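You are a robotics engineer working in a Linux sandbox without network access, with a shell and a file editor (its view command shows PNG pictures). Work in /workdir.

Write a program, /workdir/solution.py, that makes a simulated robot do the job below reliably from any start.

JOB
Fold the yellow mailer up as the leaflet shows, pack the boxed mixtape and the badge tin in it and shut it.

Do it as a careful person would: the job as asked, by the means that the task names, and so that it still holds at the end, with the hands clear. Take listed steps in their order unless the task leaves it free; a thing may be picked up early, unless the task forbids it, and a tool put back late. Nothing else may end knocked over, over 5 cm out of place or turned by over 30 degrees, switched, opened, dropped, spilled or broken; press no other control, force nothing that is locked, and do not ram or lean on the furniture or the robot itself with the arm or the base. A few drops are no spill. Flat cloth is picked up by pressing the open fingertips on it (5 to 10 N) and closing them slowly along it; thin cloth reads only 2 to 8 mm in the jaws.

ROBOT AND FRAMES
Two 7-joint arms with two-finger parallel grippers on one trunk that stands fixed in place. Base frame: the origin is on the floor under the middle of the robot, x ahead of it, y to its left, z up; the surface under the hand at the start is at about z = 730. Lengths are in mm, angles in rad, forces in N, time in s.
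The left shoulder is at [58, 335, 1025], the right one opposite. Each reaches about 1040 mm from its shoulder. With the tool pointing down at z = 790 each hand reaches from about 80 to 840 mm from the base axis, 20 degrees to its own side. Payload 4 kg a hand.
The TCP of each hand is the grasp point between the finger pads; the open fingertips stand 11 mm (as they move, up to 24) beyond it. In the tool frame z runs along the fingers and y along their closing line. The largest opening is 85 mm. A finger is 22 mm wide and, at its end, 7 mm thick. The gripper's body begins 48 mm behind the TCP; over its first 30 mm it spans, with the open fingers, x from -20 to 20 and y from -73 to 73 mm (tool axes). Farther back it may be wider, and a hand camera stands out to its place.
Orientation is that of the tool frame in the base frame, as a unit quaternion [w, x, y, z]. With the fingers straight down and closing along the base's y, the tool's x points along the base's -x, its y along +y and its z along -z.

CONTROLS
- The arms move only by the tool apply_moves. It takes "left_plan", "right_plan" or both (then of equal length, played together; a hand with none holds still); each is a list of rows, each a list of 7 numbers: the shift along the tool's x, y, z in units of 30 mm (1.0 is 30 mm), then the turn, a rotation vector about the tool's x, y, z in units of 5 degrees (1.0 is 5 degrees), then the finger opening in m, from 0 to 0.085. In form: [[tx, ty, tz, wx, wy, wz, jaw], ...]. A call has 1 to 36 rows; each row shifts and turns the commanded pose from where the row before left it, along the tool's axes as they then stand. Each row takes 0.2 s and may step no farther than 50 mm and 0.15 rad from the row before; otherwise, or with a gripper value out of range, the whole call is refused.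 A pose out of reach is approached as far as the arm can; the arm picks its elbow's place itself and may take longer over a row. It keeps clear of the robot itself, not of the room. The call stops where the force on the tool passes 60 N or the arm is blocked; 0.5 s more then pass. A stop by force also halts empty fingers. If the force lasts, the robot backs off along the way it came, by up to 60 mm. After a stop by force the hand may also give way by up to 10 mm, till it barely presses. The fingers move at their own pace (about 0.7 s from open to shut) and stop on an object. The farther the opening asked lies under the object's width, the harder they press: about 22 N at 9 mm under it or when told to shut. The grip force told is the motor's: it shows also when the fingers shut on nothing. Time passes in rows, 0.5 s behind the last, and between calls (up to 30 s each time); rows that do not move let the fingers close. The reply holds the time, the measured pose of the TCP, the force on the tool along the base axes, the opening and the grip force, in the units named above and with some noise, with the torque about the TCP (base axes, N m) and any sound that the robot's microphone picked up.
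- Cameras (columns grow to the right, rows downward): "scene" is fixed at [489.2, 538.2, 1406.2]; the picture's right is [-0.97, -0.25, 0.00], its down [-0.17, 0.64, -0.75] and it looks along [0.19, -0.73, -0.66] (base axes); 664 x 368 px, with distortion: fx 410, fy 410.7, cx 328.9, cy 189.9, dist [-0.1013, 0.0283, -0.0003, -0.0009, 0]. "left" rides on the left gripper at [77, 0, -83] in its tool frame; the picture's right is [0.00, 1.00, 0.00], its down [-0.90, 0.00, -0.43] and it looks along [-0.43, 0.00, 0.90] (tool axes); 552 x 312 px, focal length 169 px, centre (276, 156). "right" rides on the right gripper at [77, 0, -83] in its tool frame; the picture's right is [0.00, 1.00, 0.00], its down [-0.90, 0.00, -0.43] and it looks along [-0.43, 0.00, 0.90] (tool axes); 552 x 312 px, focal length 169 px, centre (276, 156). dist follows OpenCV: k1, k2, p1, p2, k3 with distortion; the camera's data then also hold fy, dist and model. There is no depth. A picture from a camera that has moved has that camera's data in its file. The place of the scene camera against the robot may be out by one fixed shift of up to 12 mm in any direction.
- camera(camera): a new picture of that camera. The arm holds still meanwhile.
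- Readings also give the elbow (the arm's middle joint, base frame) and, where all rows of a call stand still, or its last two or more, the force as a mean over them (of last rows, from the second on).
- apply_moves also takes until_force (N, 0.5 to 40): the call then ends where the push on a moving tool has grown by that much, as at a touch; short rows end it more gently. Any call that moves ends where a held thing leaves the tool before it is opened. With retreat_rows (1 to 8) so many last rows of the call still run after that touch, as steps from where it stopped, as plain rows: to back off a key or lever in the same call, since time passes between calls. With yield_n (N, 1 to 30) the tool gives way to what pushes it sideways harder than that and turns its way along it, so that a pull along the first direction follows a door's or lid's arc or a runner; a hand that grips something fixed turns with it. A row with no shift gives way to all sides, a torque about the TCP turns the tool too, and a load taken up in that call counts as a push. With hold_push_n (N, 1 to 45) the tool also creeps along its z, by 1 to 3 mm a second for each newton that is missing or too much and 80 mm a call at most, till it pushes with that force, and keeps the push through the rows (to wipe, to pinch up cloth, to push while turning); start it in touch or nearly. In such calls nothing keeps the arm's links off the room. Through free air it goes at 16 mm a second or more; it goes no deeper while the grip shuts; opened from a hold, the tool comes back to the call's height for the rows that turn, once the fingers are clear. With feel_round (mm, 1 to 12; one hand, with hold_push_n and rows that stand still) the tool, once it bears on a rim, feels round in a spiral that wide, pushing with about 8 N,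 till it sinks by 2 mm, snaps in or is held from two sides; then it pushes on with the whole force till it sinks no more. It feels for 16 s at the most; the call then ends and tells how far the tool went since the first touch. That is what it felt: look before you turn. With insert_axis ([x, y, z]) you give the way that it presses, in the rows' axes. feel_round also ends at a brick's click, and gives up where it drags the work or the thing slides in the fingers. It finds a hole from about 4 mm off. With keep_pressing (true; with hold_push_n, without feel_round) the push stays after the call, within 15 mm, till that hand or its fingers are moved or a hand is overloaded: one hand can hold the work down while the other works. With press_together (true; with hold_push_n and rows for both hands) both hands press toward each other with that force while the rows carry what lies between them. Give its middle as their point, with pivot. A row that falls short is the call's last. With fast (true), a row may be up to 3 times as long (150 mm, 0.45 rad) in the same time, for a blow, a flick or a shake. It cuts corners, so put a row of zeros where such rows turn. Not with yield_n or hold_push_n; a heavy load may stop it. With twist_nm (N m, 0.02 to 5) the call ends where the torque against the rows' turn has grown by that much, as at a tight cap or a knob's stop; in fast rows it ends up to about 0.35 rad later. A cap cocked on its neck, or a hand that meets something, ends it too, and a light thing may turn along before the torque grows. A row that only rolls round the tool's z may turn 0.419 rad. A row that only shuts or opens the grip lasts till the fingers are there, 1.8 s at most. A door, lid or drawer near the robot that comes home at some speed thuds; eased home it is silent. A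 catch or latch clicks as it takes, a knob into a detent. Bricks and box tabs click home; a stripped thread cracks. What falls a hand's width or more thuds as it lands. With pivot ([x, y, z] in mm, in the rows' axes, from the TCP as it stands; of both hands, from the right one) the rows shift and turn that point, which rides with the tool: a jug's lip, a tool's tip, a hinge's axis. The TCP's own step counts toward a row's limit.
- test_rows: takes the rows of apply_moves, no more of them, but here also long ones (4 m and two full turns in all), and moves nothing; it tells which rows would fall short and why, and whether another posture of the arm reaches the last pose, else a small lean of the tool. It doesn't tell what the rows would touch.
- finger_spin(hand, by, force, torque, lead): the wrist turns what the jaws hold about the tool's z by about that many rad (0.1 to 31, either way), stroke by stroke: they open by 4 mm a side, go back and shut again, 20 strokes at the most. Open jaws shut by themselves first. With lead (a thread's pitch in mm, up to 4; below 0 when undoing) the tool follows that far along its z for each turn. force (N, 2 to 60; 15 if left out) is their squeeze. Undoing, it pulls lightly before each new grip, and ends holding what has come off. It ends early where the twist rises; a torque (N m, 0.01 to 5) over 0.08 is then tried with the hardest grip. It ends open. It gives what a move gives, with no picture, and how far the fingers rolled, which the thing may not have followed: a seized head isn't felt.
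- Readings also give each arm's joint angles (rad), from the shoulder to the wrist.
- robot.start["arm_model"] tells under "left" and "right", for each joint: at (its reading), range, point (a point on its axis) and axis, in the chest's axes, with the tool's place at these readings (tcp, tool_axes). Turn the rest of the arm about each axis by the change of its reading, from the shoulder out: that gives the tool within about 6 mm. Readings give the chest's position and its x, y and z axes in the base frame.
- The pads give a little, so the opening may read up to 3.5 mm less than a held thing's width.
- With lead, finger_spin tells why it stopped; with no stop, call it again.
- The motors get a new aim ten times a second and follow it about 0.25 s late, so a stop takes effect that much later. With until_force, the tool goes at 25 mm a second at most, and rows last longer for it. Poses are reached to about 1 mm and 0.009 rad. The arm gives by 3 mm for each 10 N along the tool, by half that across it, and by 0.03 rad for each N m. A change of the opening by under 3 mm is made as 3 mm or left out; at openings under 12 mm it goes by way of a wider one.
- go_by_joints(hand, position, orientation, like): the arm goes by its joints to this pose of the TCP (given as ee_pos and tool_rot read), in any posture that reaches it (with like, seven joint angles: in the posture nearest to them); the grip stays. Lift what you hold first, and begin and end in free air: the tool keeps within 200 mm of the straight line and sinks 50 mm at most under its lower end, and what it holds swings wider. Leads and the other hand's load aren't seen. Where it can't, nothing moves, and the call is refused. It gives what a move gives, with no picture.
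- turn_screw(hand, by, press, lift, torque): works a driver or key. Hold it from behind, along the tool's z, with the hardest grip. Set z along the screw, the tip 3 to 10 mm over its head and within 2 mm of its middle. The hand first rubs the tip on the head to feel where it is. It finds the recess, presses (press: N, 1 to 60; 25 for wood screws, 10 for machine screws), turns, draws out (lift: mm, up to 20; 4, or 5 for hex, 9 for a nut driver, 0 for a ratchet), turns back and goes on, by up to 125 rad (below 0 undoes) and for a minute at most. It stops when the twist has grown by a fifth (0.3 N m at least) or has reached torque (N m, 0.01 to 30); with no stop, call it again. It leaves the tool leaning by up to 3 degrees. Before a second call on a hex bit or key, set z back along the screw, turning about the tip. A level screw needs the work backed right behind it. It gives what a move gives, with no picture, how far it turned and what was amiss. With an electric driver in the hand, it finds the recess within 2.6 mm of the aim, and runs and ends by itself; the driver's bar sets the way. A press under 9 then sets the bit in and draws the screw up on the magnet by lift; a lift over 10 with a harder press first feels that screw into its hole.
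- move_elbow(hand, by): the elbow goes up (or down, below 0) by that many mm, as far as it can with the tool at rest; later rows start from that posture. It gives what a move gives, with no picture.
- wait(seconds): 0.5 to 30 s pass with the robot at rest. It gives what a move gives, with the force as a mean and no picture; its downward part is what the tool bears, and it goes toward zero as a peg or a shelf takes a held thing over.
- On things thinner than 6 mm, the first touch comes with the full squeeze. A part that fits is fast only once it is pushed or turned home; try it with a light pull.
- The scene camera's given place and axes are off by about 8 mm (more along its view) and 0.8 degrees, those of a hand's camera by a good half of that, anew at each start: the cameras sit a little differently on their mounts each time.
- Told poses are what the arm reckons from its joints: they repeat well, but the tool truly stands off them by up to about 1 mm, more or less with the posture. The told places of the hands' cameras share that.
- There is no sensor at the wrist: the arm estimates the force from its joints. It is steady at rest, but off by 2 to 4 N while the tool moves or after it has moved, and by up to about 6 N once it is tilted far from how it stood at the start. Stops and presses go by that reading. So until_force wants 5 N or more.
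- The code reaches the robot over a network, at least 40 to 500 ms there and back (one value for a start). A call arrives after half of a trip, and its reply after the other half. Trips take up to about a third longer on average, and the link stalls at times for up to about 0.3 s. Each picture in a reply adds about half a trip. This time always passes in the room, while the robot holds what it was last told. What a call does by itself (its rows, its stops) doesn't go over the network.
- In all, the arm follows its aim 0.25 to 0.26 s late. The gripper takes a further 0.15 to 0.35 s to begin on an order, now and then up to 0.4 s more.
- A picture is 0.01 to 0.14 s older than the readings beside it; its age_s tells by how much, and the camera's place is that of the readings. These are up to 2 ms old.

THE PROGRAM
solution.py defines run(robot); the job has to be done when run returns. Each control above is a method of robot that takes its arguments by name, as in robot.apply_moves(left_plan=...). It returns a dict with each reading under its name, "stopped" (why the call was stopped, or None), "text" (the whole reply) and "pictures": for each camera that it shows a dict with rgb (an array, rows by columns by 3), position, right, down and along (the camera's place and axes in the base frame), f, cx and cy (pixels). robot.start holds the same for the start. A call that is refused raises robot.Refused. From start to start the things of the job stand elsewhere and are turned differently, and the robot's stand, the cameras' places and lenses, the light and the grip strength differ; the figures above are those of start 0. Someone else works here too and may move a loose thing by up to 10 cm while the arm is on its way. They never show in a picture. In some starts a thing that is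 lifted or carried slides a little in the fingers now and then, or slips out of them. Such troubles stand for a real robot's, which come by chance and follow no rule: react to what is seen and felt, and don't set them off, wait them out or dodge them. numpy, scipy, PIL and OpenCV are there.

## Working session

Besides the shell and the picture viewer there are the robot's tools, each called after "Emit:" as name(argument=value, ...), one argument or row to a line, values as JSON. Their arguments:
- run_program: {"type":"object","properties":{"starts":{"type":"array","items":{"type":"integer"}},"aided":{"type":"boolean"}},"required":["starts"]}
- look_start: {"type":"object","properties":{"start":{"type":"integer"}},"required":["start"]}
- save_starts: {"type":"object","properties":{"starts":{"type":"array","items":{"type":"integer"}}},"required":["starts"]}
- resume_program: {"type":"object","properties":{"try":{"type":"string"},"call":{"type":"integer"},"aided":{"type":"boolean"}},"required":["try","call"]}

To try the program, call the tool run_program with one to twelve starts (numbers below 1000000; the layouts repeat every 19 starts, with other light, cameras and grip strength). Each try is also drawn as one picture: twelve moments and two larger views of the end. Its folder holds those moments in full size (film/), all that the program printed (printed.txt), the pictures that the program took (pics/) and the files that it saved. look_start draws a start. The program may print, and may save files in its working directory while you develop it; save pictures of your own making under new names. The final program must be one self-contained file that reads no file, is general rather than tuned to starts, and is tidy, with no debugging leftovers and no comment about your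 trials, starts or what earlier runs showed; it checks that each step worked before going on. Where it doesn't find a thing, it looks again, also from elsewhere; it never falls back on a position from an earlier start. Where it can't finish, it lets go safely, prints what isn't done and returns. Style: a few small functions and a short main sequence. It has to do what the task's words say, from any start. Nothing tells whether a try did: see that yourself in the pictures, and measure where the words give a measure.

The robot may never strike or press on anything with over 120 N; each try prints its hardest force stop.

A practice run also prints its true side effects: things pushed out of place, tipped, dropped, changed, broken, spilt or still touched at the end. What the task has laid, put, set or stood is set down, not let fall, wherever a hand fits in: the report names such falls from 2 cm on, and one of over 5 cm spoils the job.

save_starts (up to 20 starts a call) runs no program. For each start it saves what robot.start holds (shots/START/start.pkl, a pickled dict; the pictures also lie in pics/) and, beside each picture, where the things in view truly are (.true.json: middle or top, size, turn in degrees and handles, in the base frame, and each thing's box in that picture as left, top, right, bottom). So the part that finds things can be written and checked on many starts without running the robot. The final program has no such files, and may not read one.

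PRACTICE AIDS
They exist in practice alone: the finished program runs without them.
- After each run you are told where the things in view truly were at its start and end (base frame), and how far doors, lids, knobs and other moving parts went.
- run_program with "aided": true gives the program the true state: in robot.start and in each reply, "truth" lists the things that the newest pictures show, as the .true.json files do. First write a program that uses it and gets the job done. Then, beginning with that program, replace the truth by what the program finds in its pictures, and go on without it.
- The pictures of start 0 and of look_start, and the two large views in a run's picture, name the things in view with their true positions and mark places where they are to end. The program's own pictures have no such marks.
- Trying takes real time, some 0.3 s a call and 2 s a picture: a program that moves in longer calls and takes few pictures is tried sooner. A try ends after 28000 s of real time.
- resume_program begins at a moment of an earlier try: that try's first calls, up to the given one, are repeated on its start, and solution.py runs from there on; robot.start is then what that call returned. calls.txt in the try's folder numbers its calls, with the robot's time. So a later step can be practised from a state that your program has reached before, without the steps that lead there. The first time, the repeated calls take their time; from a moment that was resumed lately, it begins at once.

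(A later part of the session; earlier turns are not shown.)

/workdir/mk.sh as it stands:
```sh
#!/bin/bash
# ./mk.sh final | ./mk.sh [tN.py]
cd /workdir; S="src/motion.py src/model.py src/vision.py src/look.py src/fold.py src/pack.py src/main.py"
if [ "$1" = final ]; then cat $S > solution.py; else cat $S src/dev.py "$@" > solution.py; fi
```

```bash
cd /workdir && cat src/vision.py src/dev.py
```

```text
# ---------------------------------------------------------------- seeing

def tints(rgb):
    """For each colour: its strength in each pixel, and which pixels have it. Blue takes in the tin's white glare."""
    r, g, b = cv2.GaussianBlur(np.asarray(rgb, np.float32), (0, 0), 0.6).transpose(2, 0, 1)
    least, most = np.min([r, g, b], 0), np.max([r, g, b], 0)
    strength = {'yellow': np.minimum(r, g) - b, 'pink': r - g, 'green': g - r, 'blue': b - np.maximum(r, g),
                'black': least - most}
    limit = {'yellow': 0.34 * most + 7, 'pink': 0.3 * most + 6, 'green': 0.14 * most + 3, 'blue': 27 - 0.12 * b,
             'black': 0.1 * most - 26}
    hue = {'yellow': r > 0.8 * g, 'pink': b > 0.75 * g, 'green': g > 0.92 * b, 'blue': b > 0, 'black': most < 150}
    return {colour: (strength[colour], hue[colour] & (strength[colour] > limit[colour])) for colour in strength}


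def sample(image, pixels):
    """The image's values at these pixels, 0 outside it."""
    pixels = np.asarray(pixels, np.float32)
    return cv2.remap(image.astype(np.float32), pixels[..., 0], pixels[..., 1], cv2.INTER_LINEAR)


class View:
    """A picture of a hand's camera. Its mount is the camera's error: a shift (mm) and a turn (mrad) in its axes."""

    def __init__(self, picture, mount):
        self.mount, self.f = mount, picture['f']
        self.position, self.centre = np.array(picture['position']), np.array([picture['cx'], picture['cy']]) - 0.5
        self.axes = np.array([picture['right'], picture['down'], picture['along']])
        self.tints = tints(picture['rgb'])

    def camera(self):
        axes = Rotation.from_rotvec(self.mount[3:] / 1000).as_matrix() @ self.axes
        return self.position + self.mount[:3] @ self.axes, axes

    def project(self, points):
        position, axes = self.camera()
        local = (points - position) @ axes.T
        return self.centre + self.f * local[..., :2] / np.maximum(local[..., 2:], 10.0)

    def ground(self, pixel, z):
        """Where the ray through this pixel comes down to this height."""
        position, axes = self.camera()
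        ray = np.append((pixel - self.centre) / self.f, 1.0) @ axes
        return position + ray * (z - position[2]) / min(ray[2], -0.05)

    def draw(self, faces):
        """The silhouette of the faces that look toward the camera, and their edges as pairs of corners."""
        pixels, first, edges = self.project(np.vstack(faces)).astype(np.float32), 0, []
        mask = np.zeros(self.tints['green'][1].shape, np.uint8)
        for face in faces:
            ring = np.arange(first, first + len(face))
            if cv2.contourArea(pixels[ring], oriented=True) < 0:
                cv2.fillConvexPoly(mask, np.round(pixels[ring] * 16).astype(np.int32), 1, shift=4)
                edges += zip(ring, np.roll(ring, 1))
            first += len(face)
        return mask, edges

    def outline(self, faces):
        """Points along the silhouette, as weights on the faces' corners, and the outward normals there."""
        (mask, edges), pixels = self.draw(faces), self.project(np.vstack(faces))
        weights, normals = [np.zeros((0, len(pixels)))], [np.zeros((0, 2))]
        for i, j in edges:
            way = pixels[j] - pixels[i]
            n = min(int(np.linalg.norm(way) / 2.5), 200)
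            if n:
                part = np.zeros((n, len(pixels)))
                part[:, j] = (np.arange(n) + 0.5) / n
                part[:, i] = 1 - part[:, j]
                weights.append(part)
                normals.append(np.tile([way[1], -way[0]] / np.linalg.norm(way), (n, 1)))
        weights, normals = np.vstack(weights), np.vstack(normals)
        if not len(weights):
            return weights, normals
        beyond = (weights @ pixels)[:, None] + normals[:, None] * np.array([[2.0], [3.5]])
        free = sample(1 - mask, beyond).min(1) > 0.9
        return weights[free], normals[free]

    def edge_offsets(self, colour, pixels, normals, reach):
        """How far along each normal the colour ends, NaN where it does not within reach."""
        strength, mask = self.tints[colour]
        offsets = np.arange(-reach - 2, reach + 2.1, 0.5)
        lines = pixels[:, None] + normals[:, None] * offsets[:, None]
        level, inside = sample(strength, lines), sample(mask, lines)
        fall = level[:, :-4] - level[:, 4:]
        ends = (inside[:, :-8] > 0.5) & (inside[:, 8:] < 0.5)
        score = np.where(ends, fall[:, 2:-2], 0) / (1 + (offsets[4:-4] / reach) ** 2)
        best = score.argmax(1)
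        a, b, c = (fall[np.arange(len(best)), best + k] for k in (1, 2, 3))
        peak = np.clip((a - c) / np.minimum(2 * (a - 2 * b + c), -1e-3), -1, 1)
        bleed = 0.0 if colour == 'black' else 0.4      # a bright colour looks a little larger than it is
        return np.where(score.max(1) > 5, offsets[4:-4][best] + 0.5 * peak - bleed, np.nan)

    def agreement(self, colour, faces):
        """Counts of pixels: that bear these faces out, that speak against them, and where they may be hidden."""
        model, seen = self.draw(faces)[0], self.tints[colour][1]
        near = cv2.connectedComponents((model | seen).astype(np.uint8))[1]
        stray = np.isin(near, np.unique(near[model > 0])) & (cv2.dilate(model, np.ones((3, 3))) == 0)
        missing, bare = ~seen & (cv2.erode(model, np.ones((3, 3))) > 0), self.tints['green'][1]
        return np.array([np.sum(seen & (model > 0)), np.sum(stray | missing & bare), np.sum(missing & ~bare)])


def fit(sights, values, spreads, mounts=(), reaches=(10, 7, 5, 3, 3, 2, 2)):
    """Adjust values and mounts till in each sight (view, colour, shape) the outline lies on the colour's edge."""
    values = np.array(values, float)
    unknowns = [(values, i) for i in range(len(values))] + [(mount, i) for mount in mounts for i in range(6)]
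    spreads = np.concatenate([spreads] + [[5, 5, 5, 8, 8, 8]] * len(mounts))
    moved = np.zeros(len(unknowns))

    def corner_pixels():
        corners = {shape: np.vstack(shape(values)) for shape in {shape for _, _, shape in sights}}
        return [view.project(corners[shape]) for view, _, shape in sights]
    for reach in reaches:
        before, slopes = corner_pixels(), []
        for array, i in unknowns:
            array[i] += 0.1
            slopes.append([(after - pixels) / 0.1 for after, pixels in zip(corner_pixels(), before)])
            array[i] -= 0.1
        rows, gaps = [np.zeros((0, len(unknowns)))], [[]]
        for k, (view, colour, shape) in enumerate(sights):
            weights, normals = view.outline(shape(values))
            if len(weights):
                gap = view.edge_offsets(colour, weights @ before[k], normals, reach)
                found = ~np.isnan(gap)
                rows.append(np.transpose([np.sum(weights @ slope[k] * normals, 1) for slope in slopes])[found])
                gaps.append(gap[found])
        rows, gaps, step = np.vstack(rows), np.concatenate(gaps), np.zeros(len(unknowns))
        for _ in range(4):
            trusted = rows.T / (1 + ((gaps - rows @ step) / (0.3 * reach)) ** 2) ** 2
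            step = np.linalg.solve(trusted @ rows + np.diag(spreads ** -2.0), trusted @ gaps - moved / spreads ** 2)
        moved += step
        for (array, i), change in zip(unknowns, step):
            array[i] += change
    return values


def match(views, colour, faces):
    """From 0 to 1: how well the views bear these faces out."""
    good, bad, _ = sum(view.agreement(colour, faces) for view in views)
    return good / (good + bad + 10)


def search(views, box, span, turns):
    """The pose round the mailer's present one at which it best covers the yellow."""
    shifts, faces = np.arange(-span, span + 1, 8.0), box.faces()
    grid = np.array([(x, y, 0) for x in shifts for y in shifts])
    scores = np.zeros((len(turns), len(grid)))
    middles = box.local([face.mean(0) for face in faces])
    for view in views:
        yellow = view.tints['yellow'][1].astype(np.uint8)
        border = np.exp(-(cv2.distanceTransform(yellow, 2, 3) + cv2.distanceTransform(1 - yellow, 2, 3)) ** 2 / 32)
        rim = box.local(view.outline(faces)[0] @ np.vstack(faces))
        for k, by in enumerate(turns):
            turned = Place(*box.pose + (0, 0, by))
            for image, points in ((border, rim[::len(rim) // 80 + 1]), (yellow, middles)):
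                if len(points):
                    scores[k] += sample(image, view.project(grid[:, None] + turned.world(points))).mean(1)
    k, i = np.unravel_index(scores.argmax(), scores.shape)
    return box.pose + (*grid[i][:2], turns[k])


def fit_mailer(views, pose, folds):
    """The mailer with these folds, fitted from this pose. Once it stands, its loose panels may lean a little."""
    play = {'front': 2, 'back': 2, 'lid': 2, 'tuck': 3}
    play.update({(name, s): by for name, by in (('wing', 4), ('front ear', 10), ('back ear', 10)) for s in HAND})
    loose = list(play) if folds.get('back') and not folds.get('lid') else []

    def mailer(values):
        return Mailer(*values[:3], {**folds, **dict(zip(loose, values[3:]))})

    def shape(values):
        return mailer(values).faces()
    return mailer(fit([(view, 'yellow', shape) for view in views], [*pose, *(folds.get(name, 0) for name in loose)],
                      [30, 30, 10, *map(play.get, loose)]))


def measure_mailer(views, box, made):
    """The mailer as the views show it, or None. A fold just made may have sprung back by any amount."""
    def support(name, angle):
        faces = Mailer(*seen.pose, {**seen.folds, name: angle}).faces()
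        return sum(view.agreement('yellow', faces) for view in views) @ (0, -1, -0.5)
    for span in (0, 128):
        folds = {**box.folds, **made}
        pose = search(views, Mailer(*box.pose, folds), span, np.arange(-40, 41, 5)) if span else box.pose
        seen = fit_mailer(views, pose, folds)
        for name, angle in made.items():
            other = max(np.arange(angle - 30, -41, -10), key=lambda a: support(name, a))
            if support(name, other) > support(name, seen.folds[name]) + 120:
                folds[name] = other
                seen = fit_mailer(views, seen.pose, folds)
        if match(views, 'yellow', seen.faces()) > 0.93:
            return Mailer(*seen.pose, folds)
    return None


def guess_things(view, kind, on):
    """The thing in each of its postures, set on each patch of its colour. Glare may cut a patch in two."""
    mask = view.tints[kind.colour][1].astype(np.uint8)
    masks = [cv2.morphologyEx(mask, cv2.MORPH_CLOSE, np.ones((size, size))) for size in (3, 25)]
    blobs = [blob for each in masks for blob in cv2.findContours(each, cv2.RETR_EXTERNAL, cv2.CHAIN_APPROX_SIMPLE)[0]]
    for x, y, wide, high in {cv2.boundingRect(blob) for blob in blobs if cv2.contourArea(blob) > 25}:
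        spot = view.ground(np.array([x + wide / 2, y + high / 2]) - 0.5, TABLE + 10)
        if 400 < spot[0] < 1000 and abs(spot[1]) < 540:
            for yaw, standing in kind.postures:
                thing = kind(*spot[:2], yaw, standing, on)
                for _ in range(2):
                    pixels = view.project(np.vstack(thing.faces()))
                    thing.move_to(*thing.pose + spot - view.ground((pixels.min(0) + pixels.max(0)) / 2, TABLE + 10))
                yield thing


def measure_thing(views, kind, expected=None, on=0.0):
    """The mixtape or the tin as the views show it, or None."""
    guesses = [thing for view in views for thing in guess_things(view, kind, on)] + [expected] * bool(expected)

    def score(thing):
        return match(views, kind.colour, thing.faces())

    def fitted(thing):
        def shape(values):
            return kind(*values, thing.standing, on).faces()
        pose = fit([(view, kind.colour, shape) for view in views], thing.pose, [10, 10, 10], reaches=(6, 4, 3, 2, 2))
        return kind(*pose, thing.standing, on)
    best = max(map(fitted, sorted(guesses, key=score)[-5:]), key=score, default=None)
    return best if best and score(best) > 0.85 else None


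def table_edge(views):
    """A place on the table's front edge, straight ahead of the robot, its x pointing into the table."""
    xs, ys = np.arange(380.0, 600.0), np.arange(-400.0, 401.0, 8)
    points = []
    for view in views:
        pixels = view.project(np.array([[(x, y, TABLE) for x in xs] for y in ys]))
        (strength, green), yellow = view.tints['green'], view.tints['yellow'][1]
        level, on, off = sample(strength, pixels), sample(green, pixels), sample(~green & ~yellow, pixels)
        rise = np.where((off[:, :-12] > 0.9) & (on[:, 12:] > 0.9), level[:, 8:-4] - level[:, 4:-8], 0)
        points += [(xs[6 + line.argmax()], y) for line, y in zip(rise, ys) if line.max() > 4]
    if len(points) < 20:
        return None
    x, y = np.transpose(points)
    near = np.abs(x - np.median(x)) < 15
    for limit in (8, 4, 3):
        slope, edge = np.polyfit(y[near], x[near], 1)
        near = np.abs(x - edge - slope * y) < limit
    return Place(edge, 0, -np.degrees(slope))


import pickle,sys
np.set_printoptions(precision=1, suppress=True, linewidth=200)
KNOWN={'stopped','text','time','chest position','chest axes','truth','pictures','arm_model','taken'}|{h+'_'+k for h in('left','right') for k in ('ee_pos','tool_rot','force','ft_torque','grip_width','grip_force','joint angles','elbow')}
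_call=Arms.call; NC=[0]; SEEN={}; AR=[None]; LOG=open('log.txt','w')
def log(*x): print(*x,file=LOG,flush=True)
def who():
    f=sys._getframe(2); out=[]
    while f and len(out)<2:
        if f.f_code.co_name not in('move','travel','call','_dcall','view','press','rise','attempt','carry') and f.f_code.co_name[0]!='<': out.append(f.f_code.co_name)
        f=f.f_back
    return '<'.join(out)
def _dcall(self,control,**o):
    AR[0]=self; r=_call(self,control,**o); NC[0]+=1; w=who()
    odd=[(k,v) for k,v in r.items() if k not in KNOWN and not any(x in k for x in ('joints allow','mean force','so far','still pressing','stopped in'))]
    if control=='camera':
        T={x['name']:x for x in r.get('truth') or []}; SEEN.update(T); SEEN['now']=T; c=o['camera']; s=1 if c=='left' else -1
        pickle.dump(dict(r['pictures'][c],truth=r.get('truth'),side=s,tag=w,width=self.width(s),pose=self.pose(s),mount=self.mounts[s].copy()),open('snap_%03d_%s_%s.pkl'%(NC[0],c[0],w.replace('<','-')),'wb'))
    else: log(NC[0],'%.0fs'%r['time'],w,*[f"{HAND[s][0]} z{self.tips(s)[2]-730:.0f} w{self.width(s):.1f} F{np.round(r[HAND[s]+'_force']).astype(int)}" for s in HAND],r.get('stopped') or '',str(odd)[:200] if odd else '')
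    return r
Arms.call=_dcall
def short(k): return k[14:].replace('left ','L').replace('right ','R').replace(' wall','').replace('front ear','Fe').replace('back ear','Be').replace('lid wing','wing')
def tplace(a=None):
    T=SEEN['now'] if a is None else {x['name']:x for x in a.state['truth']}; m=T['yellow mailer']; c=np.array(m['centre']); yaw=m['yaw']+90
    if yaw>90: yaw-=180
    piv={'right outer wall':(0,-103.2),'left outer wall':(0,103.2),'front wall':(-52.5,0),'back wall':(52.5,0)}
    A=[(0,0)];B=[c[:2]]
    for k,v in piv.items():
        if 'yellow mailer '+k in T: A.append(v); B.append(T['yellow mailer '+k]['pivot'][:2])
    A=np.array(A,float);B=np.array(B,float); a0=A-A.mean(0); b0=B-B.mean(0)
    w=3000.; r=np.radians(yaw)
    th=np.arctan2((a0[:,0]*b0[:,1]-a0[:,1]*b0[:,0]).sum()+w*np.sin(r),(a0*b0).sum()+w*np.cos(r))
    o=B.mean(0)-turn(UP,np.degrees(th))[:2,:2]@A.mean(0)
    return Place(o[0],o[1],np.degrees(th))
_mm,_mt=measure_mailer,measure_thing; LAST={}
def measure_mailer(views,box,made):
    r=_mm(views,box,made); T=SEEN.get('now',{}); ch={short(k):round(v['now']) for k,v in sorted(T.items()) if 'now' in v and abs(v['now']-LAST.get(k,0))>2.5}
    LAST.update({k:v['now'] for k,v in T.items() if short(k) in ch})
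    log(NC[0],'  BOX',who(),r and r.pose,r and 'moved %s m%.3f'%(r.pose-box.pose,match(views,'yellow',r.faces())),r and 'yellow mailer' in T and 'err %s'%(r.pose-tplace().pose),r and {k:r.folds[k] for k in made if r.folds[k]!=made[k]} or '',ch or '')
    return r
def measure_thing(views,kind,expected=None,on=0.0):
    r=_mt(views,kind,expected,on); t=next((v for k,v in SEEN.get('now',{}).items() if kind.name in k),None)
    log(NC[0],'  THING',who(),kind.name,r and (r.pose,r.standing,'%.2f'%match(views,kind.colour,r.faces())),t and ('true',t['centre'],(t['yaw']+180)%180-90,t.get('tilt')))
    return r
def frames():
    f=sys._getframe(); d={}
    while f:
        if f.f_code.co_name=='run': d=f.f_locals
        f=f.f_back
    return d
STATES={}
_mv=Arms.move
def _dump(self):
    d=frames(); b,e=d.get('box'),d.get('edge')
    STATES[NC[0]]=dict(goal={s:(g[0].tolist(),g[1].tolist(),float(g[2])) for s,g in self.goal.items()},mounts={s:m.tolist() for s,m in self.mounts.items()},loaded=list(self.loaded),
        box=b and (b.pose.tolist(),{k:float(v) for k,v in b.folds.items()}),edge=e and e.pose.tolist())
    open('states.txt','a').write('%d %r\n'%(NC[0],STATES[NC[0]]))
_c2=Arms.call
def call(self,control,**o):
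    _dump(self); return _c2(self,control,**o)
Arms.call=call
def restore(robot,st):
    a=Arms(robot); a.mounts={s:np.array(m) for s,m in st['mounts'].items()}; a.loaded=set(st['loaded'])
    a.goal={s:(np.array(g[0]),np.array(g[1]),g[2]) for s,g in st['goal'].items()} if st.get('goal') else {s:(*a.pose(s),0.0) for s in HAND}
    return a,Mailer(*st['box'][0],st['box'][1]),Place(*st['edge'])
def peek(a,s,tag=''):
    a.view(s); T=SEEN['now']; log('   PEEK',tag,{short(k):round(v['now']) for k,v in sorted(T.items()) if 'now' in v},'yellow mailer' in T and tplace().pose)
```

```bash
cd /workdir && ./mk.sh final && python -c "import ast;ast.parse(open('solution.py').read())" && wc -l solution.py && grep -n "truth\|pickle\|open(" solution.py; cp solution.py final_a.py
```

```text
1105 solution.py
```

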